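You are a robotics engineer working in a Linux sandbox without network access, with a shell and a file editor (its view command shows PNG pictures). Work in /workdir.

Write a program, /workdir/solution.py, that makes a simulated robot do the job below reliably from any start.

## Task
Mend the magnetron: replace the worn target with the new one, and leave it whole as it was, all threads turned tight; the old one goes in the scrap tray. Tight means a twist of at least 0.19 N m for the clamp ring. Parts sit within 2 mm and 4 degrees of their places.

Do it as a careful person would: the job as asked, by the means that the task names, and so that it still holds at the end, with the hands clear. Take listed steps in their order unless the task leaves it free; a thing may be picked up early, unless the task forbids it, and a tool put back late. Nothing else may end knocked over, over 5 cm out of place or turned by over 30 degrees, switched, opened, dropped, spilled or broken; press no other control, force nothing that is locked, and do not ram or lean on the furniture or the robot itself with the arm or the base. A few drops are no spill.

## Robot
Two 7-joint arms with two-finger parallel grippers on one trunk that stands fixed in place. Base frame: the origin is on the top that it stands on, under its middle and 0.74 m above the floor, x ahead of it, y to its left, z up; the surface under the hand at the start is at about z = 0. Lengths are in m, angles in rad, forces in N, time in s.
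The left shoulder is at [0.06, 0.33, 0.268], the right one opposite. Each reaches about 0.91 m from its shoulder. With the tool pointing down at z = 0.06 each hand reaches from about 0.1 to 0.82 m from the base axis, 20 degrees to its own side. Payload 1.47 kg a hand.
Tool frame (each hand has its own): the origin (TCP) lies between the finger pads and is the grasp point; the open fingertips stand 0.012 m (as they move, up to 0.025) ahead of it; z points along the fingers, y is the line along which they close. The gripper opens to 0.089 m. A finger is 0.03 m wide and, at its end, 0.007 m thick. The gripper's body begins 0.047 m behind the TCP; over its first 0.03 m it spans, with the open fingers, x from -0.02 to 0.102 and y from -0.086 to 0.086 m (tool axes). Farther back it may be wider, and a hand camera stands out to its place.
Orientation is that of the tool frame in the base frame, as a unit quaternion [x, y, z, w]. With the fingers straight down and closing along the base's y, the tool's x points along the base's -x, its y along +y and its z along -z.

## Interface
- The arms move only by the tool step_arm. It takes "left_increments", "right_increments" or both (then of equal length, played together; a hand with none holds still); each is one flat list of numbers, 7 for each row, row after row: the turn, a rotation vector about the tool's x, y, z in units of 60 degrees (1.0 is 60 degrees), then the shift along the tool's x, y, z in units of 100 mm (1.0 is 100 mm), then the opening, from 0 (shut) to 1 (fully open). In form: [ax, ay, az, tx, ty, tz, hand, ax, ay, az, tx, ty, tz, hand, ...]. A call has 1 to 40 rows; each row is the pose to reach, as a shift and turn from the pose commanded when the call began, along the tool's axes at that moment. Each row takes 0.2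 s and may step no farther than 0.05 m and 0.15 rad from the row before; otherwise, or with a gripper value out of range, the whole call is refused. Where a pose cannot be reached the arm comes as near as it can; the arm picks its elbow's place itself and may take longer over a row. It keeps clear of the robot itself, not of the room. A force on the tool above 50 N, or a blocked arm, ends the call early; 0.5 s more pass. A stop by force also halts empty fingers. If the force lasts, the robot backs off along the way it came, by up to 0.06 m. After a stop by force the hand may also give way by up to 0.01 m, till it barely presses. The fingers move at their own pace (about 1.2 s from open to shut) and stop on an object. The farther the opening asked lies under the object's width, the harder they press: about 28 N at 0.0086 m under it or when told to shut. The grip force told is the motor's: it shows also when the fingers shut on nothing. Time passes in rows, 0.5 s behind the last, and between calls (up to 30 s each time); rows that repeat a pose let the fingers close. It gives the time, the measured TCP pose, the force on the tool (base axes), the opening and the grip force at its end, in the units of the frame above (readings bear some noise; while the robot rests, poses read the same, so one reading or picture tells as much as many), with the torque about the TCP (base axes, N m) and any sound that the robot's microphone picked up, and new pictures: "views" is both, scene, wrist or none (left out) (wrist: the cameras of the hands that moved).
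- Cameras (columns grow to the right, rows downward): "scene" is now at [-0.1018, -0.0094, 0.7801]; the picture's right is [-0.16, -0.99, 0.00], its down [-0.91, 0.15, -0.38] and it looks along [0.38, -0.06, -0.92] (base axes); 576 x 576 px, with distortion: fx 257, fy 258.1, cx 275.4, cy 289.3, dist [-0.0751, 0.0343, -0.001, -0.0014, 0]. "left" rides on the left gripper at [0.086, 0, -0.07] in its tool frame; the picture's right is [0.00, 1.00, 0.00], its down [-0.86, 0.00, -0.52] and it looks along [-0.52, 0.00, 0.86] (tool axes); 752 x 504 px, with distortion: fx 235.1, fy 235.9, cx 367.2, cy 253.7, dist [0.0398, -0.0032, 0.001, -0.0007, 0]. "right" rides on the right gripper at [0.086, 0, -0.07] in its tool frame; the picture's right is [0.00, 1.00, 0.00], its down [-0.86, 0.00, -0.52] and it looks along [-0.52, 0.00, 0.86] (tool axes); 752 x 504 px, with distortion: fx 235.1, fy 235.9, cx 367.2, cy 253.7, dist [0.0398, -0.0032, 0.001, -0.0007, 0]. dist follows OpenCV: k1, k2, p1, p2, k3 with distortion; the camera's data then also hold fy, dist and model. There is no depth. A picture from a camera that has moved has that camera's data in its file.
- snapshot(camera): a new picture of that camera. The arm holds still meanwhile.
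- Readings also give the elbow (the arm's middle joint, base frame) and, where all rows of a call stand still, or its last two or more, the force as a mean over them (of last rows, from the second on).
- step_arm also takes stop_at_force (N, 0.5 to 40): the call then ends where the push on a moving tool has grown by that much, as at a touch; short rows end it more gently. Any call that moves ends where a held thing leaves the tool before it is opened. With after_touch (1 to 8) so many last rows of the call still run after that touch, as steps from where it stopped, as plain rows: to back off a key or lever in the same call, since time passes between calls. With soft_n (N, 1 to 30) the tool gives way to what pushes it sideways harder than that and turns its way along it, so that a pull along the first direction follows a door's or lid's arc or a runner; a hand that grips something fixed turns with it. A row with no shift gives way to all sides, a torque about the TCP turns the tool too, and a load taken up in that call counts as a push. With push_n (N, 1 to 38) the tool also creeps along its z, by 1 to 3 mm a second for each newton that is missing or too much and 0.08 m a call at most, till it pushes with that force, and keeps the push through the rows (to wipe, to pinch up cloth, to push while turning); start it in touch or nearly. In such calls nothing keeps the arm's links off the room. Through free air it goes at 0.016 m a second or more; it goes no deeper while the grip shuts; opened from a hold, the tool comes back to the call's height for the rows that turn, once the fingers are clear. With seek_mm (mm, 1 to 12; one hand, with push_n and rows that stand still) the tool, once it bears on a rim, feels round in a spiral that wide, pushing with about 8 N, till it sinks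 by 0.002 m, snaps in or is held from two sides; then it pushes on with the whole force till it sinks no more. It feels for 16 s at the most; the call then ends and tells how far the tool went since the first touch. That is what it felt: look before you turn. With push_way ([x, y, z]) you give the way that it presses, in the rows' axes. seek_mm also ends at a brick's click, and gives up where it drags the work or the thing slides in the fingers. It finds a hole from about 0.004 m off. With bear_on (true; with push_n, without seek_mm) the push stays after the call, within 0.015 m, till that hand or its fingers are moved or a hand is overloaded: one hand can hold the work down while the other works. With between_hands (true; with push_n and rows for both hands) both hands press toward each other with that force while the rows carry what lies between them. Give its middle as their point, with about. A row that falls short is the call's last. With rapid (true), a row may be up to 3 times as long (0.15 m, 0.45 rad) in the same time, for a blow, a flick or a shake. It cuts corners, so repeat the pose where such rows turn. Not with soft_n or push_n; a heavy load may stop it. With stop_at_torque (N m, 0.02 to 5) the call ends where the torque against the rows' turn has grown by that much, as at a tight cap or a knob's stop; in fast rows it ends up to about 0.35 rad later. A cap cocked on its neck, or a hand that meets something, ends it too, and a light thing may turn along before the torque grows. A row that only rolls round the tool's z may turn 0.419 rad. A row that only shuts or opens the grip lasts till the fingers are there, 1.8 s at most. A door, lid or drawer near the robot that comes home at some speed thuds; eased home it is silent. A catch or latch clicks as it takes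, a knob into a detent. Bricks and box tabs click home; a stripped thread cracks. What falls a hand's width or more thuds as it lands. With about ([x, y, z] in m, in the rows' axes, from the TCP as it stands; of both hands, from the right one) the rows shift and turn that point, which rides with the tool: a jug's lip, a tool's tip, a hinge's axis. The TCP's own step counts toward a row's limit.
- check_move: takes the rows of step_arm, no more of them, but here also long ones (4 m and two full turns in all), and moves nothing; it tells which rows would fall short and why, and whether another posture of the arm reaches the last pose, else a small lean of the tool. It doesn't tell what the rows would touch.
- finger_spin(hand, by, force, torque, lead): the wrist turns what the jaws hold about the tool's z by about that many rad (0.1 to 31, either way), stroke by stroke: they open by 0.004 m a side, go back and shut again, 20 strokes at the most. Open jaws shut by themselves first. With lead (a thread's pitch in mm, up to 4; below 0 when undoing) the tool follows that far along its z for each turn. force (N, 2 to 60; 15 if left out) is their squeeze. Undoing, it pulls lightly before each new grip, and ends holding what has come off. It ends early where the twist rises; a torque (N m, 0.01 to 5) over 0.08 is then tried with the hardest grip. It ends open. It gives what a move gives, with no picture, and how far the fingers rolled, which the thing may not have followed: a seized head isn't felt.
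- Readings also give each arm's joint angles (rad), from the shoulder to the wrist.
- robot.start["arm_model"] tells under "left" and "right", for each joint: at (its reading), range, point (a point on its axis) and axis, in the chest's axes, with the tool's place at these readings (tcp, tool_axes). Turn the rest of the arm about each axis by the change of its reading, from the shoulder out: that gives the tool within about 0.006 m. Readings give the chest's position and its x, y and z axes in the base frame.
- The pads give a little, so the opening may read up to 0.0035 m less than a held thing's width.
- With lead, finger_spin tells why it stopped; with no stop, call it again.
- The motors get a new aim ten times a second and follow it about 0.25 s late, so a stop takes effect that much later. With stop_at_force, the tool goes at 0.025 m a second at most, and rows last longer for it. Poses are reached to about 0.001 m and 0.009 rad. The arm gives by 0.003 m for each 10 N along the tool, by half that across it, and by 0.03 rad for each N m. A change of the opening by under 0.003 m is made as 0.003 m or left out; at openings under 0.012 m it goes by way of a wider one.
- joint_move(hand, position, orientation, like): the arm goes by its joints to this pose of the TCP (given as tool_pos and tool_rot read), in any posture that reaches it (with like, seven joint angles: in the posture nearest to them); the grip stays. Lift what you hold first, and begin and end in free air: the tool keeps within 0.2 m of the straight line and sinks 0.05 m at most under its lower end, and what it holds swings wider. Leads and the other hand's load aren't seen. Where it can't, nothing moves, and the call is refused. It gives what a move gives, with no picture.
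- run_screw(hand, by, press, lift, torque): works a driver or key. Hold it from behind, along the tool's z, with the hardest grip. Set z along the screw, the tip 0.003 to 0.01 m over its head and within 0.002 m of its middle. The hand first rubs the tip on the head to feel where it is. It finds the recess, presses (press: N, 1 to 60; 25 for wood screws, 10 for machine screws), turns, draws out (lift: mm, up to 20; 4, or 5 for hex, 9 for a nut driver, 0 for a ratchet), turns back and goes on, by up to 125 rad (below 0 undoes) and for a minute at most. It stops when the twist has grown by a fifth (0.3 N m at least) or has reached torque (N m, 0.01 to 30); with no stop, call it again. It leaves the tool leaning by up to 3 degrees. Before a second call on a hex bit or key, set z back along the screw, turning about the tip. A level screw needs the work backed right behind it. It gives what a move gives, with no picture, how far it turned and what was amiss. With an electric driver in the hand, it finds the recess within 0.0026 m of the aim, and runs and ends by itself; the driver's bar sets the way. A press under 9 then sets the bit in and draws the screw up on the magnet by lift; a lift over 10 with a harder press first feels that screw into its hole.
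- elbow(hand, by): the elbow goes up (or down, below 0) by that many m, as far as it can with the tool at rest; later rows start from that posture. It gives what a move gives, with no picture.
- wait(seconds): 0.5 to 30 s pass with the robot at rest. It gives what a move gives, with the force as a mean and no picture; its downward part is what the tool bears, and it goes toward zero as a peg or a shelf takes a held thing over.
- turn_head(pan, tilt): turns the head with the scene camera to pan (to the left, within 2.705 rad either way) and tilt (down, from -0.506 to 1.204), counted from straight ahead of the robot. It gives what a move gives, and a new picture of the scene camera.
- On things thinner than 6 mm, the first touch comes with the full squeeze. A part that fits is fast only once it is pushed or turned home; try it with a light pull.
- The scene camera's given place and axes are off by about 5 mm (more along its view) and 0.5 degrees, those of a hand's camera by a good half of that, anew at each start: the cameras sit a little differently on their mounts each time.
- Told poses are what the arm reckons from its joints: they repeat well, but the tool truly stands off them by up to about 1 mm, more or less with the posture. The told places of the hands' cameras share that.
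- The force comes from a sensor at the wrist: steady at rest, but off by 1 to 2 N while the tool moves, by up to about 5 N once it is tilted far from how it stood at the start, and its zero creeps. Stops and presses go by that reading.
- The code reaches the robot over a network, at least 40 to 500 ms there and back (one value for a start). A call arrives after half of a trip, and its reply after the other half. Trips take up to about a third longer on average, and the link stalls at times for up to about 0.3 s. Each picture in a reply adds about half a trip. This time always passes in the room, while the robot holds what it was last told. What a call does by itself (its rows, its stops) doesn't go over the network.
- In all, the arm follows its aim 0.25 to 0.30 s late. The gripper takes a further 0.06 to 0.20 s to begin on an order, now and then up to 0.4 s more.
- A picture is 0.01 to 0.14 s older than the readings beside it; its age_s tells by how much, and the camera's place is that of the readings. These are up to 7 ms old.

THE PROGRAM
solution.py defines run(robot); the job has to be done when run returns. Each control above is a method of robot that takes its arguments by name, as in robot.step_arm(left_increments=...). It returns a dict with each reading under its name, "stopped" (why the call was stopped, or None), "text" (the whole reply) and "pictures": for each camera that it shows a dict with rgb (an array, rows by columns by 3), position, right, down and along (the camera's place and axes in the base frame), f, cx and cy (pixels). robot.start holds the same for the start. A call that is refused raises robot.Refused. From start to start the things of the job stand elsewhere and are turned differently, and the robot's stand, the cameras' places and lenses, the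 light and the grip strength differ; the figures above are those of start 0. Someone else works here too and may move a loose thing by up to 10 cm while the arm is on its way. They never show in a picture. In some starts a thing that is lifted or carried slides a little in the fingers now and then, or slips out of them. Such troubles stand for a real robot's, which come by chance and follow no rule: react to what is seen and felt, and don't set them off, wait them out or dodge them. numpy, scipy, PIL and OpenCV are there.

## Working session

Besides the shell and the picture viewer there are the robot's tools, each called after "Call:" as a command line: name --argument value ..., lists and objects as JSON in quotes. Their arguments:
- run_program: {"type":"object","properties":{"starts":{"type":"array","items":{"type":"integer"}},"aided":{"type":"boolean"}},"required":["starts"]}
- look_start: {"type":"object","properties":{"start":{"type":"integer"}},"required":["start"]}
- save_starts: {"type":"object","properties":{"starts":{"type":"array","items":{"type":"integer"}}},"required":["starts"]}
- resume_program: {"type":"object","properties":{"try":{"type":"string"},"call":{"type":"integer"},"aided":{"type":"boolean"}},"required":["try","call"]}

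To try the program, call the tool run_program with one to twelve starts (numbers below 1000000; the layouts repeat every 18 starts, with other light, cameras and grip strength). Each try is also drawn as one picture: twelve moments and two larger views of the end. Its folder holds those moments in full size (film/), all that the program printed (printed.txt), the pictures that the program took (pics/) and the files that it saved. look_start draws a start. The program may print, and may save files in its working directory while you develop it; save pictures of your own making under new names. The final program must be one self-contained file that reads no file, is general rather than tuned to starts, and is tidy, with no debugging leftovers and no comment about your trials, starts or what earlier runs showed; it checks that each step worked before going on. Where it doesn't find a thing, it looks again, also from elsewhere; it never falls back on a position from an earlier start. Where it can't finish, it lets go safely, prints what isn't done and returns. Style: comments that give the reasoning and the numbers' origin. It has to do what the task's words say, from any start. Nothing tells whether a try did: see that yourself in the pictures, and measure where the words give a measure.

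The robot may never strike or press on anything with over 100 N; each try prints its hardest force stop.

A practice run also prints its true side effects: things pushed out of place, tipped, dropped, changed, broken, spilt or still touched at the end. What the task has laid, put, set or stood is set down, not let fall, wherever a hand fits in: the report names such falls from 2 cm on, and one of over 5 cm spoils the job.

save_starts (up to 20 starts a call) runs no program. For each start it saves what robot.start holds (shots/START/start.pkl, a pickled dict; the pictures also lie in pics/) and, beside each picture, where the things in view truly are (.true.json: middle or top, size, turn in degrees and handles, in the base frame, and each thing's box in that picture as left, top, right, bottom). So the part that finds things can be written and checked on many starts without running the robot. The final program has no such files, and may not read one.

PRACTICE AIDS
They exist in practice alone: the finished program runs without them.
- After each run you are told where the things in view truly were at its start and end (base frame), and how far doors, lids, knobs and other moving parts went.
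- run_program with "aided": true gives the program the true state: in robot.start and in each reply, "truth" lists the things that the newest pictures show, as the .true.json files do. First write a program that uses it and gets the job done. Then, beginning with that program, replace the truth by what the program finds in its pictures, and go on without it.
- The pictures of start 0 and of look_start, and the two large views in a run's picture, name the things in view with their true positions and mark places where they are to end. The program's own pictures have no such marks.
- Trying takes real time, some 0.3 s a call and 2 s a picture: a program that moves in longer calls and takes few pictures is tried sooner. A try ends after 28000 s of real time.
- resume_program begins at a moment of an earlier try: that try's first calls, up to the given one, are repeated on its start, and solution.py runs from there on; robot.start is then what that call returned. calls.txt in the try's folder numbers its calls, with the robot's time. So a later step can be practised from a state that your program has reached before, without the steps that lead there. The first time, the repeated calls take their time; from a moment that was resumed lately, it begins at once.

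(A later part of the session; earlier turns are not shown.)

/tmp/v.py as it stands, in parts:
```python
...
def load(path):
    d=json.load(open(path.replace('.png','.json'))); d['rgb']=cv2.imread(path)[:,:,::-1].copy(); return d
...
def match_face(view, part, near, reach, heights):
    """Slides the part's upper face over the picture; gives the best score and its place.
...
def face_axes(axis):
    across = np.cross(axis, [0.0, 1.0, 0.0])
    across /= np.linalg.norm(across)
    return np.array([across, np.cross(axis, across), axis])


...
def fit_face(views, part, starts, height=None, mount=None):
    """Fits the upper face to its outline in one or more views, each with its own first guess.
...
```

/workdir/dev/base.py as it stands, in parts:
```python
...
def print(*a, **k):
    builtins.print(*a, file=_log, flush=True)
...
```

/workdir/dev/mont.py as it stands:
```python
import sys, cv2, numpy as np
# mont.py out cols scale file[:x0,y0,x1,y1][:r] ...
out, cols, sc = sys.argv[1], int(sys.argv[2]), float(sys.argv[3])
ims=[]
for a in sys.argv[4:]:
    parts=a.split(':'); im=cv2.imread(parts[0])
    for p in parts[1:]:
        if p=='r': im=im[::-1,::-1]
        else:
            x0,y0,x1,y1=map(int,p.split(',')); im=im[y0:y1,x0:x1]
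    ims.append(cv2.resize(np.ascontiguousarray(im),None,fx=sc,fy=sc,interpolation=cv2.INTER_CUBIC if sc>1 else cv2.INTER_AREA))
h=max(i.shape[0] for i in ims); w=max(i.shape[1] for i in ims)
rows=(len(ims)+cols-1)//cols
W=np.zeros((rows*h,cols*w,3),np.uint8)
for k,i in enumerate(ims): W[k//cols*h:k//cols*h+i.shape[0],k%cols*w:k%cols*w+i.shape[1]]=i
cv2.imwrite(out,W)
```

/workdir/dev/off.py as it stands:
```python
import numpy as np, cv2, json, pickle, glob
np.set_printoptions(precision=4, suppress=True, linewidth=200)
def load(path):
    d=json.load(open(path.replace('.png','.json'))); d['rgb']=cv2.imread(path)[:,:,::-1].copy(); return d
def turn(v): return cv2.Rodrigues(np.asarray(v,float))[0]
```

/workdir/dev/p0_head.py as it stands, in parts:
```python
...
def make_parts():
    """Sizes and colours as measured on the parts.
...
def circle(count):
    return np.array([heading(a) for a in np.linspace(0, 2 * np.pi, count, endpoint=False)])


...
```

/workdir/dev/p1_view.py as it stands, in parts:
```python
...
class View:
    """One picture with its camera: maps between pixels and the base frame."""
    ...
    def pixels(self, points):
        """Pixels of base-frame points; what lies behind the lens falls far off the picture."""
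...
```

```bash
cd /workdir && cat dev/base.py dev/kin0.py; cat solution.py | tail -80
```

```text
import numpy as np, cv2, pickle
from scipy.spatial.transform import Rotation as Rot

def down(yaw=0.0, lean=0.0):
    """tool straight down; yaw 0: camera on the -x side. lean: fingers swing away from the camera side"""
    R = np.diag([-1.0, 1.0, -1.0])
    return Rot.from_euler('z', yaw).as_matrix() @ R @ Rot.from_euler('y', -lean).as_matrix()

class Arm:
    def __init__(s, robot, side):
        s.robot, s.side = robot, side
        s.take(robot.start); s.sync(); s.grip = min(1.0, s.opening/0.0887)
    def take(s, r):
        s.r = r
        s.p = np.array(r[s.side+'_tool_pos'], float)
        s.R = Rot.from_quat(r[s.side+'_tool_rot']).as_matrix()
        s.opening = r[s.side+'_opening']; s.F = np.array(r[s.side+'_force']); s.T=np.array(r[s.side+'_torque'])
        s.q = np.array(r[s.side+'_joint angles'])
    def sync(s):
        s.cp, s.cR = s.p.copy(), s.R.copy()
    def rows(s, poses):
        out = []
        for p, R, g in poses:
            out += list(Rot.from_matrix(s.cR.T @ R).as_rotvec()/np.radians(60)) + list(s.cR.T @ (np.array(p)-s.cp)/0.1) + [float(g)]
        return [float(v) for v in out]
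    def line(s, p, R, g, step=0.04, turn=0.13, p0=None, R0=None):
        p0 = s.cp if p0 is None else p0; R0 = s.cR if R0 is None else R0
        p = np.array(p, float)
        rv = Rot.from_matrix(R0.T @ R).as_rotvec()
        n = max(1, int(np.ceil(max(np.linalg.norm(p-p0)/step, np.linalg.norm(rv)/turn))))
        return [(p0+(p-p0)*k/n, R0 @ Rot.from_rotvec(rv*k/n).as_matrix(), g) for k in range(1, n+1)]
    def play(s, poses, **kw):
        while poses:
            part, poses = poses[:40], poses[40:]
            k = dict(kw)
            if poses: k.pop('views', None)
            r = s.robot.step_arm(**{s.side+'_increments': s.rows(part)}, **k)
            s.take(r); s.grip = part[-1][2]
            s.cp, s.cR = np.array(part[-1][0], float), part[-1][1]
            if r['stopped'] or 'push_n' in kw or 'soft_n' in kw or np.linalg.norm(s.cp-s.p) > 0.01:
                s.sync()
            if r['stopped']: break
        return r
    def move(s, p=None, R=None, g=None, step=0.04, turn=0.13, hold=0, **kw):
        p = s.cp if p is None else p; R = s.cR if R is None else R; g = s.grip if g is None else g
        L = s.line(p, R, g, step, turn)
        return s.play(L + [L[-1]]*hold, **kw)
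    def show(s, tag='', q=False):
        r = s.r
        extra = [l[:260] for l in r['text'].split('\n') if not l.startswith(('left_', 'right_', 'chest', 'head', 'clock', 'left joints', 'right joints'))]
        yaw = np.degrees(np.arctan2(-s.R[1, 0], -s.R[0, 0]))
        print(tag, 't=%.1f' % r['clock'], s.side[0], (s.p*1000).round(1), 'yaw %.1f' % yaw, 'tilt', np.degrees(s.R[:2, 2]).round(1), 'F', s.F, 'T', s.T, 'op', s.opening, 'gf', r[s.side+'_gripper_force'], s.q if q else '', *extra)

def truth(r):
    return {t['name']: t for t in r.get('truth', [])}

def jm(A, K, p, R):
    base = K.pt[0]; az = np.arctan2(p[1]-base[1], p[0]-base[0]) * K.ax[0][2]
    q, e = K.ik(np.array(p), R, [az,0,0,1.8,0,1.3,0], np.array([0,0,1,0,1,0,0]))
    r = A.robot.joint_move(hand=A.side, position=[float(v) for v in p], orientation=[float(v) for v in Rot.from_matrix(R).as_quat()], like=[float(v) for v in q])
    A.take(r); A.cp, A.cR = np.array(p, float), R
    A.show('jm', True)
def tr(r, names=('ground shield','clamp ring','worn target','new target')):
    T = truth(r)
    print('    ', *[f"{n}: {T[n]['centre']} {T[n]['yaw']} {T[n]['tilt']};" for n in names if n in T])
np.set_printoptions(precision=4, suppress=True, linewidth=200)
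_log = open('log.txt', 'w')
import builtins
def print(*a, **k):
    builtins.print(*a, file=_log, flush=True)
import re
def jq(A,K,q):
    p,R,_,_=K.fk(np.array(q,float))
    r = A.robot.joint_move(hand=A.side, position=[float(v) for v in p], orientation=[float(v) for v in Rot.from_matrix(R).as_quat()], like=[float(v) for v in q])
    A.take(r); A.sync(); A.show('jq',True)
def chk(A,poses):
    t=A.robot.check_move(**{A.side+'_increments':A.rows(poses)})['text']
    if 'every row' in t: return 'ok'
    m=re.findall(r'row (\d+): ([^;]*); short by ([\d.]+)',t)
    why=m[0][1].replace('the arm would meet ','').replace(' at its end (1 is at the shoulder)','').replace('the ','').replace(' ','')[:10]
    return m[0][0]+why+('/P' if 'another posture' in t and 'no clear' not in t else '')+('/L' if 'turned by' in t else '')
class Kin:
    def __init__(s, start, side):
        m = start['arm_model'][side]
        s.at = np.array(m['at']); s.lim = np.array(m['range'])
        C = np.array(start['chest axes'], float).T; c = np.array(start['chest position'], float)
        s.pt = np.array(m['point']) @ C.T + c
        s.ax = np.array(m['axis']) @ C.T; s.ax /= np.linalg.norm(s.ax, axis=1)[:, None]
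        s.tcp = C @ np.array(m['tcp']) + c
        s.R = Rot.from_matrix(C @ np.array(m['tool_axes']).T).as_matrix()
    def fk(s, q):
        R, t = np.eye(3), np.zeros(3); P, A = [], []
        for i in range(7):
            p, a = R @ s.pt[i] + t, R @ s.ax[i]
            P.append(p); A.append(a)
            Q = cv2.Rodrigues(a*(q[i]-s.at[i]))[0]
            R, t = Q @ R, Q @ (t-p) + p
        return R @ s.tcp + t, R @ s.R, np.array(P), np.array(A)
    def ik(s, p, R, q0, pull=None, n=100):
        q = np.array(q0, float)
        for it in range(n):
            p1, R1, P, A = s.fk(q)
            e = np.r_[p-p1, 0.3*cv2.Rodrigues(R @ R1.T)[0].ravel()]
            J = np.vstack([np.cross(A, p1-P).T, 0.3*A.T])
            Ji = J.T @ np.linalg.inv(J @ J.T + 1e-4*np.eye(6))
            dq = Ji @ e
            if pull is not None and it < n-15: dq += 0.3*(np.eye(7)-Ji @ J) @ (-pull*q)
            elif np.linalg.norm(e) < 1e-5: break
            q = np.clip(q + dq*min(1, 0.3/np.abs(dq).max()), s.lim[:, 0], s.lim[:, 1])
        return q, np.linalg.norm(e)
    r = A.robot.joint_move(hand=A.side, position=[float(v) for v in p], orientation=[float(v) for v in Rot.from_matrix(R).as_quat()], like=[float(v) for v in q])
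    A.take(r); A.cp, A.cR = np.array(p, float), R
    A.show('jm', True)
def tr(r, names=('ground shield','clamp ring','worn target','new target')):
    T = truth(r)
    print('    ', *[f"{n}: {T[n]['centre']} {T[n]['yaw']} {T[n]['tilt']};" for n in names if n in T])
np.set_printoptions(precision=4, suppress=True, linewidth=200)
_log = open('log.txt', 'w')
import builtins
def print(*a, **k):
    builtins.print(*a, file=_log, flush=True)
import re
def jq(A,K,q):
    p,R,_,_=K.fk(np.array(q,float))
    r = A.robot.joint_move(hand=A.side, position=[float(v) for v in p], orientation=[float(v) for v in Rot.from_matrix(R).as_quat()], like=[float(v) for v in q])
    A.take(r); A.sync(); A.show('jq',True)
def chk(A,poses):
    t=A.robot.check_move(**{A.side+'_increments':A.rows(poses)})['text']
    if 'every row' in t: return 'ok'
    m=re.findall(r'row (\d+): ([^;]*); short by ([\d.]+)',t)
    why=m[0][1].replace('the arm would meet ','').replace(' at its end (1 is at the shoulder)','').replace('the ','').replace(' ','')[:10]
    return m[0][0]+why+('/P' if 'another posture' in t and 'no clear' not in t else '')+('/L' if 'turned by' in t else '')
class Kin:
    def __init__(s, start, side):
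        m = start['arm_model'][side]
        s.at = np.array(m['at']); s.lim = np.array(m['range'])
        C = np.array(start['chest axes'], float).T; c = np.array(start['chest position'], float)
        s.pt = np.array(m['point']) @ C.T + c
        s.ax = np.array(m['axis']) @ C.T; s.ax /= np.linalg.norm(s.ax, axis=1)[:, None]
        s.tcp = C @ np.array(m['tcp']) + c
        s.R = Rot.from_matrix(C @ np.array(m['tool_axes']).T).as_matrix()
    def fk(s, q):
        R, t = np.eye(3), np.zeros(3); P, A = [], []
        for i in range(7):
            p, a = R @ s.pt[i] + t, R @ s.ax[i]
            P.append(p); A.append(a)
            Q = cv2.Rodrigues(a*(q[i]-s.at[i]))[0]
            R, t = Q @ R, Q @ (t-p) + p
        return R @ s.tcp + t, R @ s.R, np.array(P), np.array(A)
    def ik(s, p, R, q0, pull=None, n=100):
        q = np.array(q0, float)
        for it in range(n):
            p1, R1, P, A = s.fk(q)
            e = np.r_[p-p1, 0.3*cv2.Rodrigues(R @ R1.T)[0].ravel()]
            J = np.vstack([np.cross(A, p1-P).T, 0.3*A.T])
            Ji = J.T @ np.linalg.inv(J @ J.T + 1e-4*np.eye(6))
            dq = Ji @ e
            if pull is not None and it < n-15: dq += 0.3*(np.eye(7)-Ji @ J) @ (-pull*q)
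            elif np.linalg.norm(e) < 1e-5: break
            q = np.clip(q + dq*min(1, 0.3/np.abs(dq).max()), s.lim[:, 0], s.lim[:, 1])
        return q, np.linalg.norm(e)
def run(robot):
    A=Arm(robot,'left'); B=Arm(robot,'right'); K=Kin(robot.start,'left'); KB=Kin(robot.start,'right')
    B.move(B.cp*[1,1,0]+[0,0,0.42]); A.move(A.cp*[1,1,0]+[0,0,0.42])
    jq(A,K,[0,-0.5,0,1.9,0,1.74,0]); jq(A,K,[-1.0,-0.5,0,1.9,0,1.74,0])
    jq(B,KB,[0,-0.5,0,1.9,0,1.74,0])
    base=np.array([0.06,-0.33,0])
    print('near arm')
    for r_ in (0.12,0.14,0.16,0.18,0.21):
      for az in (0,70):
        out=[]
        u=np.array([np.cos(np.radians(az)),np.sin(np.radians(az)),0])
        for lean in (0,0.2,0.4):
          for dy in (0,60):
            R=Rot.from_rotvec(lean*np.cross([0,0,-1],-u)).as_matrix()@down(np.radians(180+az+dy))
            out.append(chk(B,[(base+0.3*u+[0,0,0.16],R,0.6),(base+r_*u+[0,0,0.10],R,0.6),(base+r_*u+[0,0,0.03],R,0.6)]))
        print(r_,az,out)
    print(robot.check_move(right_increments=B.rows([(base+[0.16,0,0.03],down(np.pi),0.6)]))['text'])
    print(robot.check_move(right_increments=B.rows([(base+[0.12,0,0.03],down(np.pi),0.6)]))['text'])
    jq(B,KB,[-1.1,-0.3,0,1.9,0,1.54,0]); jq(B,KB,[-2.18,0.2,0,1.5,0,1.44,0])
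    jm(A,K,[0.3,0.1,0.38],down(np.radians(135)))
    print('far arm')
    for p in ([0.097,-0.216],[0.14,-0.216],[0.12,-0.15],[0.219,-0.363],[0.242,-0.345],[0.126,0.045],[0.137,-0.037],[0.1,0.0]):
      for lean in (0,0.2,-0.2,0.4):
        out=[]
        for a in (90,120,150,180,210,240,270):
            R=down(np.radians(a),lean)
            out.append(chk(A,[([0.27,-0.1,0.2],R,0.6),(np.r_[p,0.12],R,0.6),(np.r_[p,0.04],R,0.6)]))
        print(p,lean,*out)
        if out.count('ok')>1: break
```

View /workdir/start0/pics/000_scene.png

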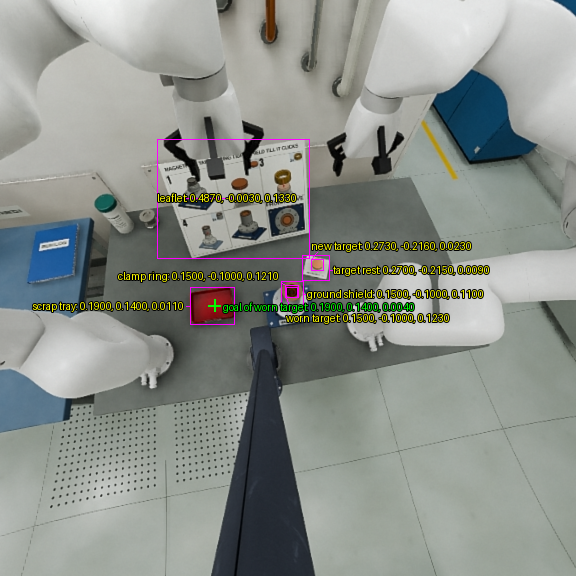

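```bash
cd /workdir && ls runs/007_start0 runs/007_start0/pics runs/009_start10/pics runs/006_start0/pics runs/002_start0/pics runs/003_start0/pics | head -150; cat shots/0/pics/*scene*.true.json | head -c 3000; cat dev/e6.py dev/e7.py dev/e8.py
```

```text
runs/002_start0/pics:
000_left.json
000_left.png
000_right.json
000_right.png
000_scene.json
000_scene.png
001_left.json
001_left.png
002_left.json
002_left.png
003_left.json
003_left.png
005_left.json
005_left.png
009_left.json
009_left.png
010_left.json
010_left.png
011_left.json
011_left.png
015_left.json
015_left.png
015_scene.json
015_scene.png

runs/003_start0/pics:
000_left.json
000_left.png
000_right.json
000_right.png
000_scene.json
000_scene.png
027_left.json
027_left.png
028_left.json
028_left.png
029_left.json
029_left.png
048_left.json
048_left.png
048_scene.json
048_scene.png
051_left.json
051_left.png
055_left.json
055_left.png
057_left.json
057_left.png
060_left.json
060_left.png

runs/006_start0/pics:
124_left.json
124_left.png
127_left.json
127_left.png
129_left.json
129_left.png
132_left.json
132_left.png
134_left.json
134_left.png
137_left.json
137_left.png
139_left.json
139_left.png
142_left.json
142_left.png
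145_left.json
145_left.png
147_left.json
147_left.png
148_left.json
148_left.png
151_left.json
151_left.png
153_left.json
153_left.png
155_left.json
155_left.png
159_left.json
159_left.png
160_left.json
160_left.png
162_left.json
162_left.png
163_left.json
163_left.png
165_left.json
165_left.png
166_left.json
166_left.png

runs/007_start0:
calls.txt
film
film.png
pics
printed.txt
solution.py

runs/007_start0/pics:
168_left.json
168_left.png
171_left.json
171_left.png
173_left.json
173_left.png
176_left.json
176_left.png
186_left.json
186_left.png
187_left.json
187_left.png
192_left.json
192_left.png
197_left.json
197_left.png
198_left.json
198_left.png
203_left.json
203_left.png
212_left.json
212_left.png
221_left.json
221_left.png
229_left.json
229_left.png
238_left.json
238_left.png
246_left.json
246_left.png
255_left.json
255_left.png
263_left.json
263_left.png
272_left.json
272_left.png
280_left.json
280_left.png
283_left.json
283_left.png
289_left.json
289_left.png
294_left.json
294_left.png
296_left.json
296_left.png
306_left.json
{"time_s": 0.0, "things": [{"name": "new target", "centre": [0.273, -0.216, 0.023], "size": [0.038, 0.038, 0.01], "yaw": -113.0, "tilt": 0, "foot_top_z": [0.018, 0.028], "box": [311, 259, 323, 270]}, {"name": "clamp ring", "centre": [0.15, -0.1, 0.121], "size": [0.049, 0.049, 0.018], "yaw": -90.0, "tilt": 0, "foot_top_z": [0.112, 0.13], "box": [285, 285, 298, 297]}, {"name": "ground shield", "centre": [0.15, -0.1, 0.11], "size": [0.058, 0.058, 0.05], "yaw": -90.0, "tilt": 0, "foot_top_z": [0.085, 0.135], "box": [281, 281, 303, 307]}, {"name": "worn target", "centre": [0.15, -0.1, 0.123], "size": [0.038, 0.038, 0.01], "yaw": -90.0, "tilt": 0, "foot_top_z": [0.118, 0.128], "box": [286, 287, 297, 297]}, {"name": "scrap", "top": [0.19, 0.14,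 0.004], "size": [0.124, 0.094], "yaw": -90.0}, {"name": "target rest", "centre": [0.27, -0.215, 0.009], "size": [0.08, 0.074, 0.018], "yaw": -113.0, "tilt": 0, "foot_top_z": [0.0, 0.018], "box": [302, 255, 329, 280]}, {"name": "leaflet", "centre": [0.487, -0.003, 0.133], "size": [0.42, 0.193, 0.265], "yaw": -85.0, "tilt": 0, "foot_top_z": [0.0, 0.265], "box": [157, 139, 309, 258]}, {"name": "scrap tray", "centre": [0.19, 0.14, 0.011], "size": [0.13, 0.1, 0.022], "yaw": -90.0, "tilt": 0, "foot_top_z": [0.0, 0.022], "box": [190, 287, 234, 324]}]}def run(robot):
    L = Arm(robot, 'left')
    M = np.array([0.1506, -0.0993, 0.0]); Y = lambda a: down(np.radians(a)); W=lambda w: w/0.0887
    L.cR = Y(135); L.grip = W(0.028)
    def touch(z, f=3, tag='touch'):
        cp=L.cp.copy(); cR=L.cR
        r = L.move([cp[0],cp[1],z], step=0.001, stop_at_force=f, views='wrist'); L.cp[:2]=cp[:2]; L.cR=cR; L.show(tag); tr(r)
    def go(p,R=None,**k):
        L.move(p,R,**k); e=L.p-p
        if np.abs(e).max()>0.0005: L.cp+=e; L.move(p)
        L.show('go')
    # probe the rim: 3 mm off
    go(M+[0.003,0,0.152]); touch(0.14, tag='rim +3')
    go(M+[0.0015,0,0.152]); touch(0.14, tag='rim +1.5')
    go(M+[0,0,0.152]); touch(0.14)
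    for d in ([1,0,0],[-1,0,0],[0,1,0],[0,-1,0]):
        c=L.cp.copy(); L.move(c+0.003*np.array(d), step=0.0005, hold=1); L.show('side %s'%d); L.move(c)
    r=L.move(g=W(0.05), views='wrist'); tr(r)
    r=L.move(M+[0,0,0.2], g=W(0.07), views='wrist'); tr(r)
    P = np.array([0.2895, 0.0898, 0])
    L.move(P+[0,0,0.2]); go(P+[0,0,0.026]); r=L.move(g=W(0.035), hold=1, views='wrist'); L.show('grip'); tr(r)
    L.move(P+[0,0,0.2]); L.move(M+[0,0,0.2], Y(195)); go(M+[0,0,0.16]); r=robot.snapshot(camera='left'); tr(r)
    touch(0.135)
    for k in range(12):
        L.move(L.cp-[0,0,0.001], hold=1); L.show('press')
        for a in (165,135,105,75):
            r=L.move(L.cp-[0,0,0.0001], R=Y(a), turn=0.2, stop_at_torque=0.2, views='wrist' if a==75 else 'none')
            if r['stopped']: break
        L.show('turn'); tr(r,['clamp ring'])
        if r['stopped']: break
        L.move(g=W(0.06)); L.move(L.cp+[0,0,0.001], R=Y(195), turn=0.4); L.move(g=W(0.035), hold=1); L.show('grip')
    for k in range(10):
        r=L.move(R=Rot.from_euler('z',-3,degrees=True).as_matrix()@L.cR, hold=1); L.show('tight')
        if abs(L.T[2])>0.3: break
    r=L.move(g=W(0.07), views='wrist'); tr(r)
    L.move(M+[0,0,0.2], Y(135))
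    P = np.array([0.2915, -0.002, 0])
    L.move(P+[0,0,0.2], g=1); go(P+[0,0,0.04]); r=L.move(g=W(0.045), hold=1, views='wrist'); L.show('grip'); tr(r)
    L.move(P+[0,0,0.2]); L.move(M+[0,0,0.2]); go(M+[0,0,0.175]); r=robot.snapshot(camera='left'); tr(r)
    touch(0.12)
    for k in range(8):
        r=L.move(L.cp-[0,0,0.0015], hold=1); L.show('press')
        if L.F[2]>20: break
    r=L.move(g=1, views='wrist'); tr(r)
    r=L.move(M+[0,0,0.22], views='wrist'); tr(r)
def run(robot):
    L = Arm(robot, 'left')
    M = np.array([0.1506, -0.0993, 0.0]); Y = lambda a: down(np.radians(a)); W=lambda w: w/0.0887
    L.move(M+[0,0,0.17], Y(135), g=W(0.04), hold=2); L.show()
    r=L.move(M+[0,0,0.15], step=0.001, stop_at_force=3, views='wrist'); L.show('touch'); tr(r)
    for k in range(16):
        r=L.move(L.cp-[0,0,0.001], hold=1); L.show('press')
        if L.F[2]>36 or 'heard' in r['text']: break
    r=L.move(M+[0,0,0.2], g=1, views='wrist'); tr(r)
    L.move(M+[0,0,0.125]); L.move(g=W(0.045), hold=1); L.show('grip')
    for k in range(16):
        r=L.move(L.cp+[0,0,0.0005], hold=1); L.show('pull')
        if 'heard' in r['text']: break
    L.move(g=1); r=L.move(M+[0,0,0.2], views='wrist'); tr(r)
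import time
def run(robot):
    T=truth(robot.start); M=np.array(T['ground shield']['centre']); M[2]=0
    main='left' if M[1]<0.05 else 'right'; other='right' if main=='left' else 'left'
    A=Arm(robot,main); B=Arm(robot,other); K=Kin(robot.start,main); KB=Kin(robot.start,other)
    W=lambda w: w/0.0887; sg=1 if main=='left' else -1
    B.move(B.cp*[1,1,0]+[0,0,0.42]); A.move(A.cp*[1,1,0]+[0,0,0.42])
    jm(B,KB,[0.25,-sg*0.62,0.40],down(np.radians(sg*123)))
    Y=down(np.radians(sg*135))
    jm(A,K,M+[0.08,0,0.38],Y)
    A.move(M+[0,0,0.2],views='both'); A.show('',True)
    A.move(M+[0,0,0.125]); A.move(g=0,hold=1); A.show('grip')
    f=[]
    for k in range(16):
        r=A.move(A.cp+[0,0,0.001],hold=1); f.append(float(A.F[2]))
        if 'heard' in r['text']: break
    print('pull',f); A.show()
    A.move(A.cp+[0,0,0.01]); r=A.move(M+[0,0,0.12],step=0.001,stop_at_force=5); A.show('touch')
    A.move(g=1); A.move(M+[0,0,0.17],Y); r=A.move(g=W(0.04),views='wrist'); tr(r,['ground shield'])
    r=A.move(M+[0,0,0.15],step=0.001,stop_at_force=3); A.show('top')
    f=[]
    for k in range(18):
        r=A.move(A.cp-[0,0,0.001],hold=1); f.append((float(A.F[2]),round(float(A.p[2])*1000,1)))
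        if A.F[2]>38 or 'heard' in r['text']: break
    print('push',f); A.show()
    r=A.move(M+[0,0,0.22],g=1,views='wrist'); tr(r,['ground shield'])
    if M[1]>0.1:
        A.move([0.3,-0.2,0.35])
        jm(B,KB,[0.3,0.42,0.33],down(np.radians(200)))
        for p in ([0.19,0.44,0.03],[0.15,0.2,0.145],[0.16,0.40,0.03]):
          for yaw in (150,220):
            t=time.time()
            r=robot.check_move(**{other+'_increments':B.rows([(np.array(p)+[0,0,0.1],down(np.radians(yaw)),0.7),(p,down(np.radians(yaw)),0.7)])})
            print(p,yaw,{k:v for k,v in r.items() if k!='pictures'})
```

```bash
cd /workdir && python3 dev/mont.py /tmp/m1.png 3 0.8 runs/003_start0/pics/027_left.png runs/003_start0/pics/029_left.png runs/003_start0/pics/051_left.png runs/006_start0/pics/137_left.png runs/006_start0/pics/148_left.png runs/006_start0/pics/162_left.png runs/007_start0/pics/192_left.png runs/007_start0/pics/198_left.png runs/007_start0/pics/296_left.png; cat runs/007_start0/pics/198_left.json; cat runs/007_start0/printed.txt | cut -c1-260 | head -60
```

```text
{"position": [0.2333, -0.0779, 0.219], "right": [0.2641, -0.9645, -0.0034], "down": [-0.8239, -0.2274, 0.5191], "along": [-0.5014, -0.1343, -0.8547], "f": 235.1, "cx": 367.2, "cy": 253.7, "fy": 235.9, "dist": [0.0398, -0.0032, 0.001, -0.0007, 0], "model": "radial", "age_s": 0.041}go t=343.0 l [154.  -99.  151.7] yaw 135.1 tilt [ 0.1 -0. ] F [-0.3  0.  -1. ] T [-0.01 -0.05  0.  ] op 0.0377 gf 24.8 
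rim +3 t=345.5 l [154.1 -99.5 147. ] yaw 135.1 tilt [ 0.1 -0. ] F [-0.6 -0.2  0.1] T [ 0.01 -0.05  0.01] op 0.0377 gf 25.4  stopped in row 8 (left hand): the force on the tool changed by as much as was asked; the commanded pose now lies on the row's line, as f
     ground shield: [0.291, -0.003, 0.025] -90.0 0; clamp ring: [0.289, 0.089, 0.009] -121.0 0; worn target: [0.2, 0.138, 0.009] -65.0 0; new target: [0.153, -0.1, 0.125] -69.0 0;
go t=346.7 l [152.5 -99.4 152.1] yaw 135.1 tilt [ 0.1 -0. ] F [-0.1 -0.1 -1. ] T [ 0.   -0.01  0.01] op 0.0377 gf 25.6 
rim +1.5 t=349.1 l [152.4 -99.4 146.9] yaw 135.1 tilt [ 0.1 -0. ] F [-0.5  0.3  0.3] T [-0.01 -0.03  0.01] op 0.0377 gf 24.9  stopped in row 8 (left hand): the force on the tool changed by as much as was asked; the commanded pose now lies on the row's line, as
     ground shield: [0.291, -0.003, 0.025] -90.0 0; clamp ring: [0.289, 0.089, 0.009] -121.0 0; worn target: [0.2, 0.138, 0.009] -65.0 0; new target: [0.152, -0.101, 0.125] -69.0 0;
go t=351.4 l [150.6 -99.4 151.7] yaw 135.1 tilt [ 0.1 -0. ] F [-0.4  0.1 -1.2] T [-0.02 -0.06  0.  ] op 0.0377 gf 25.1 
touch t=354.0 l [150.8 -99.2 145.3] yaw 135.1 tilt [ 0.1 -0. ] F [-0.1  0.8 -0.3] T [-0.02 -0.02  0.01] op 0.0377 gf 25.4  stopped in row 9 (left hand): the force on the tool changed by as much as was asked; the commanded pose now lies on the row's line, as fa
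     ground shield: [0.291, -0.003, 0.025] -90.0 0; clamp ring: [0.289, 0.089, 0.009] -121.0 0; worn target: [0.2, 0.138, 0.009] -65.0 0; new target: [0.15, -0.1, 0.123] -69.0 0;
side [1, 0, 0] t=356.6 l [151.8 -99.6 146.3] yaw 135.0 tilt [ 0. -0.] F [-4.   2.2  1.2] T [ 0.01  0.03 -0.01] op 0.0377 gf 25.4 
side [-1, 0, 0] t=360.0 l [149.3 -99.5 146.4] yaw 135.2 tilt [ 0.3 -0.1] F [2.6 0.1 0.8] T [-0.04 -0.08  0.01] op 0.0377 gf 24.7 
side [0, 1, 0] t=363.7 l [150.9 -97.7 146.3] yaw 135.1 tilt [ 0.2 -0.2] F [-1.  -2.3  0.3] T [-0.06 -0.03  0.  ] op 0.0377 gf 25.8 
side [0, -1, 0] t=367.1 l [150.8 -99.8 145.7] yaw 135.1 tilt [0.2 0.4] F [-0.1  8.   2.8] T [ 0.12 -0.04 -0.04] op 0.0377 gf 25.3 
     ground shield: [0.291, -0.003, 0.025] -90.0 0; clamp ring: [0.289, 0.089, 0.009] -121.0 0; worn target: [0.2, 0.138, 0.009] -65.0 0; new target: [0.15, -0.1, 0.123] -69.0 0;
     ground shield: [0.291, -0.003, 0.025] -90.0 0; clamp ring: [0.289, 0.089, 0.009] -121.0 0; worn target: [0.2, 0.138, 0.009] -65.0 0; new target: [0.15, -0.1, 0.123] -69.0 0;
go t=376.2 l [288.9  90.3  26.4] yaw 135.3 tilt [0.  0.1] F [-0.3  0.2 -0.1] T [-0.04 -0.04  0.  ] op 0.0699 gf 0.1 
grip t=378.2 l [289.3  90.2  25.5] yaw 135.3 tilt [0.  0.1] F [-0.1  0.1 -0.2] T [-0.04 -0.04  0.01] op 0.0484 gf 28.0 
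     ground shield: [0.291, -0.003, 0.025] -90.0 0; clamp ring: [0.289, 0.089, 0.009] -122.0 0; worn target: [0.2, 0.138, 0.009] -65.0 0; new target: [0.15, -0.1, 0.123] -69.0 0;
go t=386.1 l [ 152.1 -100.   159.9] yaw -165.1 tilt [-0.1  0.2] F [ 0.  0. -1.] T [-0.01  0.    0.  ] op 0.0481 gf 28.3 
     ground shield: [0.291, -0.003, 0.025] -90.0 0; clamp ring: [0.151, -0.101, 0.138] -63.0 0; worn target: [0.2, 0.138, 0.009] -65.0 0; new target: [0.15, -0.1, 0.123] -69.0 0;
touch t=389.9 l [151.6 -98.8 150.1] yaw -164.7 tilt [-0.1  0.2] F [-0.4  0.1 -0.9] T [0. 0. 0.] op 0.0481 gf 27.7  stopped in row 12 (left hand): the force on the tool changed by as much as was asked; the commanded pose now lies on the row's line, as far along
     ground shield: [0.291, -0.003, 0.025] -90.0 0; clamp ring: [0.151, -0.1, 0.128] -63.0 1; worn target: [0.2, 0.138, 0.009] -65.0 0; new target: [0.15, -0.1, 0.123] -69.0 0;
press t=391.3 l [151.6 -98.9 150. ] yaw -164.7 tilt [-0.1  0.2] F [-0.5  0.2 -0.7] T [-0.01 -0.01  0.01] op 0.0481 gf 28.1 
turn t=397.1 l [151.4 -99.4 149.6] yaw 75.1 tilt [0.1 0.1] F [-1.7  0.4 -1.2] T [-0.01 -0.04  0.01] op 0.0481 gf 27.5 
     clamp ring: [0.15, -0.1, 0.127] 177.0 1;
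grip t=402.8 l [151.5 -98.9 150. ] yaw -164.8 tilt [-0.1  0.1] F [-0.8  1.8  0.4] T [ 0.04 -0.04  0.01] op 0.0487 gf 28.0 
press t=404.0 l [151.5 -98.9 150. ] yaw -164.8 tilt [-0.1  0.1] F [-0.8  2.1  0.3] T [ 0.05 -0.02  0.  ] op 0.0487 gf 28.1 
turn t=409.9 l [150.8 -99.5 149.7] yaw 75.1 tilt [0.1 0.1] F [-2.4  2.6  3.4] T [0.04 0.   0.05] op 0.0487 gf 27.7 
     clamp ring: [0.15, -0.1, 0.124] 57.0 0;
grip t=415.6 l [151.7 -98.9 149.5] yaw -164.8 tilt [-0.1  0.2] F [-0.9  2.4  0.3] T [ 0.08 -0.02  0.  ] op 0.0487 gf 28.6 
press t=416.8 l [151.7 -98.9 149.5] yaw -164.8 tilt [-0.1  0.2] F [-0.8  2.4  0.4] T [ 0.08 -0.01  0.01] op 0.0487 gf 27.8 
turn t=422.7 l [150.8 -99.7 149. ] yaw 74.9 tilt [0.2 0.3] F [-2.7  2.6  3. ] T [-0.06 -0.25  0.04] op 0.0487 gf 27.8 
     clamp ring: [0.15, -0.1, 0.123] -64.0 0;
grip t=428.6 l [151.2 -98.9 149.5] yaw -164.8 tilt [0.1 0. ] F [-0.5  1.6  0.3] T [ 0.03 -0.01  0.  ] op 0.0481 gf 27.6 
press t=429.9 l [151.2 -98.9 149.5] yaw -164.7 tilt [0.1 0.1] F [-0.5  4.9  3.4] T [ 0.04  0.02 -0.02] op 0.0481 gf 27.8 
turn t=435.8 l [150.9 -99.5 149.2] yaw 75.0 tilt [0. 0.] F [-2.4  2.8  3.2] T [-0.03 -0.01  0.04] op 0.0481 gf 27.6 
     clamp ring: [0.15, -0.1, 0.123] 176.0 0;
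grip t=441.6 l [152.  -98.7 149.4] yaw -164.8 tilt [0.1 0.1] F [-0.2  3.   1.1] T [ 0.05  0.   -0.01] op 0.0487 gf 27.7 
press t=442.8 l [152.  -98.7 149.4] yaw -164.8 tilt [0.1 0.1] F [-0.5  4.5  3.4] T [ 0.06  0.   -0.02] op 0.0487 gf 27.4 
turn t=449.0 l [ 150.5 -100.   149.3] yaw 75.0 tilt [ 0.  -0.3] F [-3.1 -1.5  2.8] T [-0.03 -0.03  0.04] op 0.0487 gf 27.4 
     clamp ring: [0.15, -0.1, 0.123] 56.0 0;
grip t=454.7 l [152.  -98.8 148.8] yaw -164.9 tilt [-0.3  0.2] F [-0.6  2.6  0.3] T [0.06 0.   0.01] op 0.0487 gf 27.6 
press t=455.9 l [152.  -98.9 148.8] yaw -164.9 tilt [-0.3  0.2] F [-0.6  4.8  3.2] T [0.07 0.   0.  ] op 0.0487 gf 27.8 
turn t=461.8 l [150.6 -99.5 148.4] yaw 75.2 tilt [ 0.1 -0.2] F [-2.6 -1.2  2.5] T [-0.01 -0.03  0.02] op 0.0487 gf 28.0 
     clamp ring: [0.15, -0.1, 0.122] -64.0 0;
grip t=467.0 l [151.4 -99.  148.5] yaw -164.8 tilt [0.1 0.4] F [-1.   2.6  0.7] T [ 0.05 -0.02  0.  ] op 0.0481 gf 28.0 
press t=468.2 l [151.4 -99.  148.5] yaw -164.8 tilt [0.1 0.4] F [-0.5  4.5  3.5] T [ 0.08  0.   -0.01] op 0.0481 gf 27.5 
turn t=474.0 l [150.6 -99.4 148. ] yaw 75.1 tilt [0.3 0. ] F [-2.9  2.5  3.4] T [-0.03 -0.06  0.05] op 0.0481 gf 27.6 
     clamp ring: [0.15, -0.1, 0.122] 176.0 0;
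grip t=479.8 l [151.9 -99.  147.9] yaw -164.8 tilt [-0.3  0.2] F [-0.9  2.6  0.6] T [ 0.07 -0.02  0.01] op 0.0487 gf 28.1 
press t=481.1 l [151.9 -99.  147.9] yaw -164.8 tilt [-0.2  0.3] F [-0.6  4.   3.3] T [ 0.11 -0.01 -0.01] op 0.0487 gf 27.7 
turn t=486.8 l [150.6 -99.6 147.3] yaw 75.0 tilt [ 0.1 -0.2] F [-2.6 -1.1  2.5] T [0.01 0.01 0.04] op 0.0487 gf 27.8 
     clamp ring: [0.15, -0.1, 0.122] 56.0 0;
grip t=492.2 l [152.2 -98.8 147.3] yaw -164.9 tilt [0.1 0.2] F [-0.3  3.1  1.2] T [ 0.01 -0.03  0.  ] op 0.0487 gf 27.9 
press t=493.4 l [152.2 -98.8 147.3] yaw -164.9 tilt [0.1 0.2] F [-0.7  4.5  3.3] T [ 0.01 -0.04  0.  ] op 0.0487 gf 28.2 
turn t=499.4 l [150.5 -99.9 146.9] yaw 75.0 tilt [-0.  -0.2] F [-2.8 -1.7  2.6] T [-0.02  0.    0.05] op 0.0487 gf 27.5 
     clamp ring: [0.15, -0.1, 0.121] -64.0 0;
grip t=505.4 l [151.8 -98.9 146.6] yaw -164.9 tilt [-0.3  0.2] F [-0.8  2.6  0.3] T [ 0.04 -0.02  0.  ] op 0.0481 gf 28.0 
press t=506.7 l [151.8 -98.9 146.6] yaw -164.9 tilt [-0.3  0.2] F [-0.7  2.6  0.1] T [0.03 0.   0.01] op 0.0481 gf 28.2 
turn t=512.4 l [150.9 -99.5 146. ] yaw 87.2 tilt [0.1 0.1] F [-0.7  0.6  0.3] T [-0.02  0.   -0.24] op 0.0481 gf 27.6  stopped in row 3 (left hand): the torque grew by the amount asked; the commanded pose is now the measured one
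```

View /tmp/m1.png

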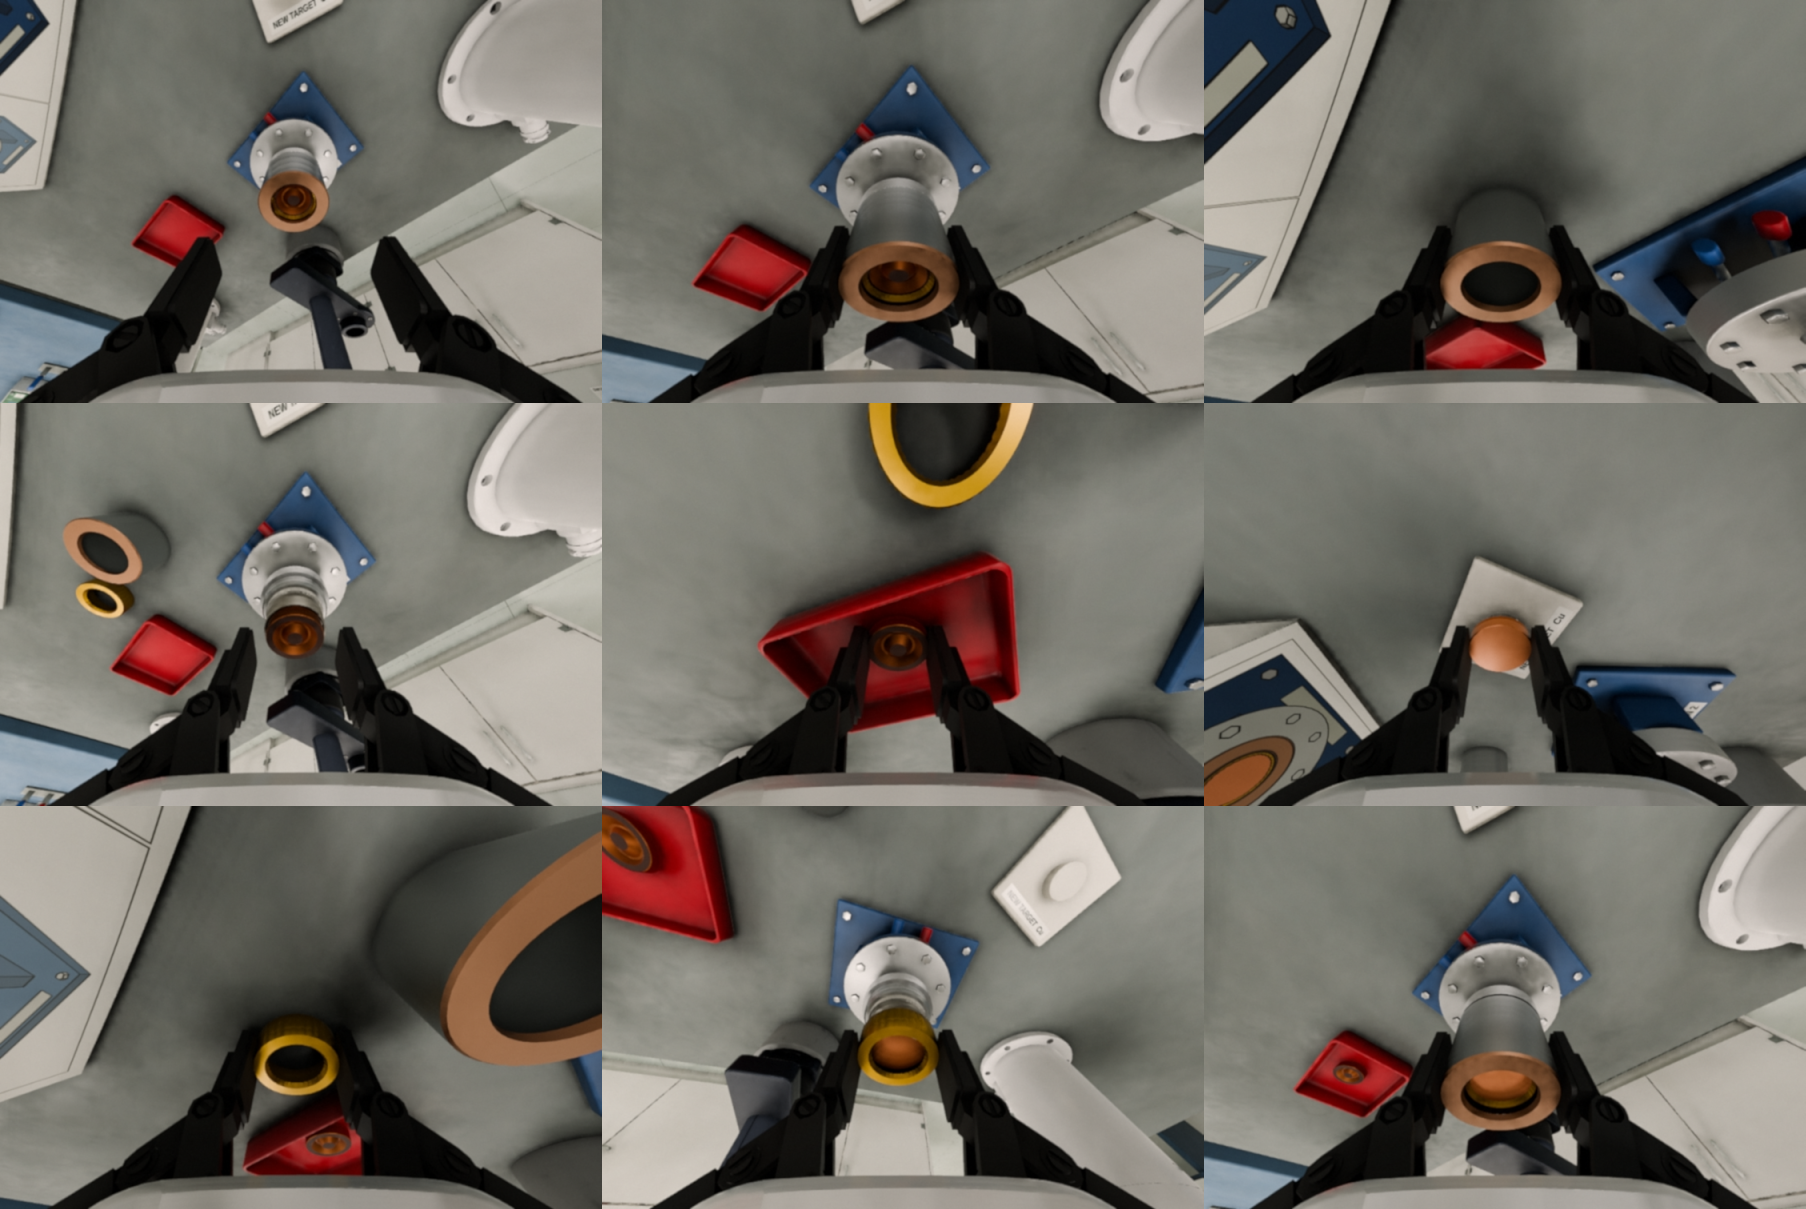

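```bash
cd /workdir && cat dev/p0_head.py dev/off.py dev/p1_view.py dev/p2_find.py > /tmp/v.py && cat > /tmp/t1.py <<'EOF'
exec(open('/tmp/v.py').read())
import time
shield,ring,worn,new=make_parts()
def tool(pic):
    A=np.array([pic['right'],pic['down'],pic['along']]).T
    C=np.array([[0,1,0],[-0.857,0,-0.515],[-0.515,0,0.857]]).T
    R=A@C.T
    return np.array(pic['position'])-R@[0.086,0,-0.07],R
cases=[('003_start0/pics/027',shield,[0.15,-0.1,0.135]),('003_start0/pics/028',shield,[0.15,-0.1,0.135]),('003_start0/pics/029',shield,[0.15,-0.1,0.135]),
('003_start0/pics/051',shield,[0.291,-0.003,0.05]),('003_start0/pics/057',ring,[0.15,-0.1,0.13]),('003_start0/pics/060',ring,[0.15,-0.1,0.13]),
('006_start0/pics/137',worn,[0.15,-0.1,0.128]),('006_start0/pics/139',worn,[0.15,-0.1,0.128]),('006_start0/pics/142',worn,[0.15,-0.1,0.128]),('006_start0/pics/137',shield,[0.291,-0.003,0.05]),('006_start0/pics/137',ring,[0.289,0.089,0.018]),
('006_start0/pics/148',worn,[0.2,0.138,0.014]),('006_start0/pics/151',worn,[0.2,0.138,0.014]),('006_start0/pics/153',worn,[0.2,0.138,0.014]),
('006_start0/pics/155',new,[0.273,-0.216,0.028]),('006_start0/pics/159',new,[0.273,-0.216,0.028]),('006_start0/pics/160',new,[0.273,-0.216,0.028]),('006_start0/pics/162',new,[0.273,-0.216,0.028]),
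('007_start0/pics/168',new,[0.153,-0.1,0.13]),('007_start0/pics/176',new,[0.15,-0.1,0.128]),('007_start0/pics/186',new,[0.15,-0.1,0.128]),('007_start0/pics/187',new,[0.15,-0.1,0.128]),
('007_start0/pics/192',ring,[0.289,0.089,0.018]),('007_start0/pics/198',ring,[0.151,-0.1,0.137]),('007_start0/pics/280',ring,[0.15,-0.1,0.13]),('007_start0/pics/283',ring,[0.15,-0.1,0.13]),('007_start0/pics/296',shield,[0.15,-0.1,0.147])]
ims=[]
for f,part,p in cases:
    pic=load('runs/%s_left.png'%f); t=time.time(); v=View(pic); p=np.array(p); t1=time.time()
    s,pl=match_face(v,part,p+[0.003,-0.002,0],0.015,p[2]+np.array([-0.008,-0.004,0,0.004,0.008])); t2=time.time()
    fit=fit_face([v],part,[pl]); t3=time.time()
    tp,R=tool(pic)
    print(f[-3:],part.name,'score %.2f'%s,((pl-p)*1000).round(1),'fit',((fit.place-p)*1000).round(1),np.degrees(fit.axis[:2]).round(1),'share %.2f'%fit.share,'tool',((fit.place-tp)@R*1000).round(1),'%.2f %.2f %.2f'%(t1-t,t2-t1,t3-t2))
    c=v.pixels(fit.place).astype(int); im=cv2.resize(np.pad(pic['rgb'],((80,80),(80,80),(0,0)))[c[1]:c[1]+160,c[0]:c[0]+160,::-1],None,fx=2,fy=2,interpolation=cv2.INTER_CUBIC)
    for r in filter(None,(part.radius,part.hole)):
        for q in v.pixels(fit.place+circle(24)@face_axes(fit.axis)*r):
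            cv2.circle(im,tuple(((q-c+80+0.5)*2-0.5).round().astype(int).tolist()),1,(0,255,0),-1)
    ims.append(im)
while len(ims)%6: ims.append(ims[0]*0)
cv2.imwrite('/tmp/m2.png',np.vstack([np.hstack(ims[i:i+6]) for i in range(0,len(ims),6)]))
EOF
python3 /tmp/t1.py
```

```text
027 shield score 0.89 [-0.2 -4.1  0. ] fit [-0.2 -3.5 -0.5] [0.6 0.2] share 0.81 tool [ 4.3 -0.5 63.5] 0.27 0.06 0.04
028 shield score 0.82 [-1.3 -2.   0. ] fit [ 0.1 -3.3  1.8] [-0.1 -0. ] share 0.70 tool [  3.5  -0.2 -13.1] 0.12 0.06 0.04
029 shield score 0.80 [-2.4 -2.   0. ] fit [-0.6 -2.9  1.2] [0.4 0.1] share 0.67 tool [  3.1   1.3 -12.4] 0.10 0.06 0.07
051 shield score 0.87 [ 1.4 -4.9  4. ] fit [-1.4 -2.2  1.8] [-0.1 -0.1] share 0.78 tool [  3.2   1.4 -12.7] 0.10 0.06 0.04
057 ring score 0.94 [-1.3 -2.   0. ] fit [-0.9 -2.5  1. ] [0.  0.5] share 0.94 tool [ 1.6 -0.2  7.3] 0.10 0.06 0.03
060 ring score 0.43 [ 0.9 -4.1  0. ] fit [ 0.9 -4.4  0. ] [0.2 0. ] share 0.22 tool [-39.    0.5   6.8] 0.10 0.05 0.04
137 worn target score 0.87 [ 6.4 -8.8  4. ] fit [ 5.4 -8.   1.7] [ 2.2 -4.1] share 0.64 tool [10.2  0.2 24.8] 0.10 0.04 0.03
139 worn target score 0.67 [  9.5 -11.9   8. ] fit [ 6.9 -8.8  3.2] [ 0.  -6.1] share 0.51 tool [11.6  0.4 11.9] 0.10 0.04 0.03
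142 worn target score 0.65 [  9.4 -11.8   8. ] fit [ 7.7 -9.5  4.8] [-0.6 -4.7] share 0.49 tool [12.7  0.3 11.5] 0.10 0.04 0.03
137 shield score 0.96 [ 3.  -3.1 -0. ] fit [ 3.2 -1.3 -0.7] [-0.   0.3] share 0.86 tool [  35.4 -171.3  104.9] 0.10 0.05 0.03
137 ring score 0.98 [ 4.6  4.1 -4. ] fit [ 5.4  5.  -4.6] [-0.2 -0.4] share 0.92 tool [ -33.7 -240.9  141.4] 0.10 0.03 0.03
148 worn target score 0.61 [-2.7 -0.7 -4. ] fit [-0.4 -1.5 -1.4] [-0.2  0.3] share 0.67 tool [ 1.   1.3 17.7] 0.09 0.04 0.02
151 worn target score 0.78 [ 4.1 -4.1  0. ] fit [ 2.1 -3.2 -5.1] [ 0.5 -0.8] share 0.99 tool [  4.6   1.9 189.8] 0.10 0.03 0.02
153 worn target score 0.83 [ 3.1 -8.1  4. ] fit [ 3.1  1.  -4.7] [ 0.  -3.9] share 0.75 tool [-130.4 -208.8  189.4] 0.10 0.02 0.02
155 new target score 0.00 [ 3. -2.  0.] fit [ 3. -2.  0.] [0. 0.] share 0.00 tool [160.3  -5.5   0.1] 0.09 0.03 0.01
159 new target score 0.87 [ -2.5 -10.1   8. ] fit [-2.9 -8.   3. ] [  0.3 -10.1] share 0.78 tool [ 6.8  2.9 68.7] 0.10 0.04 0.02
160 new target score 0.83 [-2.5 -5.9  4. ] fit [-2.7 -4.7  2.4] [-1.8 -1.1] share 0.83 tool [ 3.2  2.4 15.3] 0.10 0.04 0.02
162 new target score 0.81 [-1.4 -5.9  4. ] fit [-1.5 -4.5  2. ] [-1.8 -1.5] share 0.81 tool [ 3.4  1.3 15.7] 0.10 0.04 0.02
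168 new target score 0.92 [-2. -5.  8.] fit [-1.5 -5.3  8.7] [ 1.3 -0.6] share 0.96 tool [ 3.5  1.4 15.4] 0.09 0.03 0.02
176 new target score 0.92 [-0.2 -3.1  0. ] fit [ 0.2 -3.9  1. ] [ 1.4 -0.7] share 0.97 tool [ 3.3  1.4 15.6] 0.10 0.03 0.02
186 new target score 0.99 [ 2.4 -5.8  4. ] fit [ 0.8 -4.1  1.3] [ 1.7 -0.5] share 0.99 tool [ 3.2  0.9 15.7] 0.09 0.03 0.02
187 new target score 0.96 [ 0.9 -4.1  0. ] fit [ 1.3 -4.4  0.8] [ 1.4 -1. ] share 0.94 tool [ 3.9  1.7 70.9] 0.11 0.04 0.02
192 ring score 0.96 [-3.4 -0.9  0. ] fit [-2.1 -1.8  1. ] [ 0.1 -0.2] share 0.90 tool [0.9 1.3 5.8] 0.10 0.06 0.04
198 ring score 0.87 [ 0.9 -0.9  0. ] fit [ 0.5 -1.4 -0.4] [ 0.7 -0.3] share 0.94 tool [ 1.3  1.3 12.8] 0.10 0.06 0.04
280 ring score 0.91 [-2.4 -2.   0. ] fit [-2.3 -2.3  0.6] [-0.8  0.2] share 0.89 tool [ 1.2  1.3 14.9] 0.10 0.06 0.03
283 ring score 0.95 [-2.4 -2.   0. ] fit [-2.4 -1.7  0.2] [-0.3 -0. ] share 0.94 tool [ 1.   1.3 15.1] 0.10 0.05 0.03
296 shield score 0.85 [ 0.8 -3.8 -8. ] fit [-0.8 -2.3 -9.7] [ 0.2 -0.3] share 0.73 tool [  1.3   1.3 -12.7] 0.11 0.07 0.04
```

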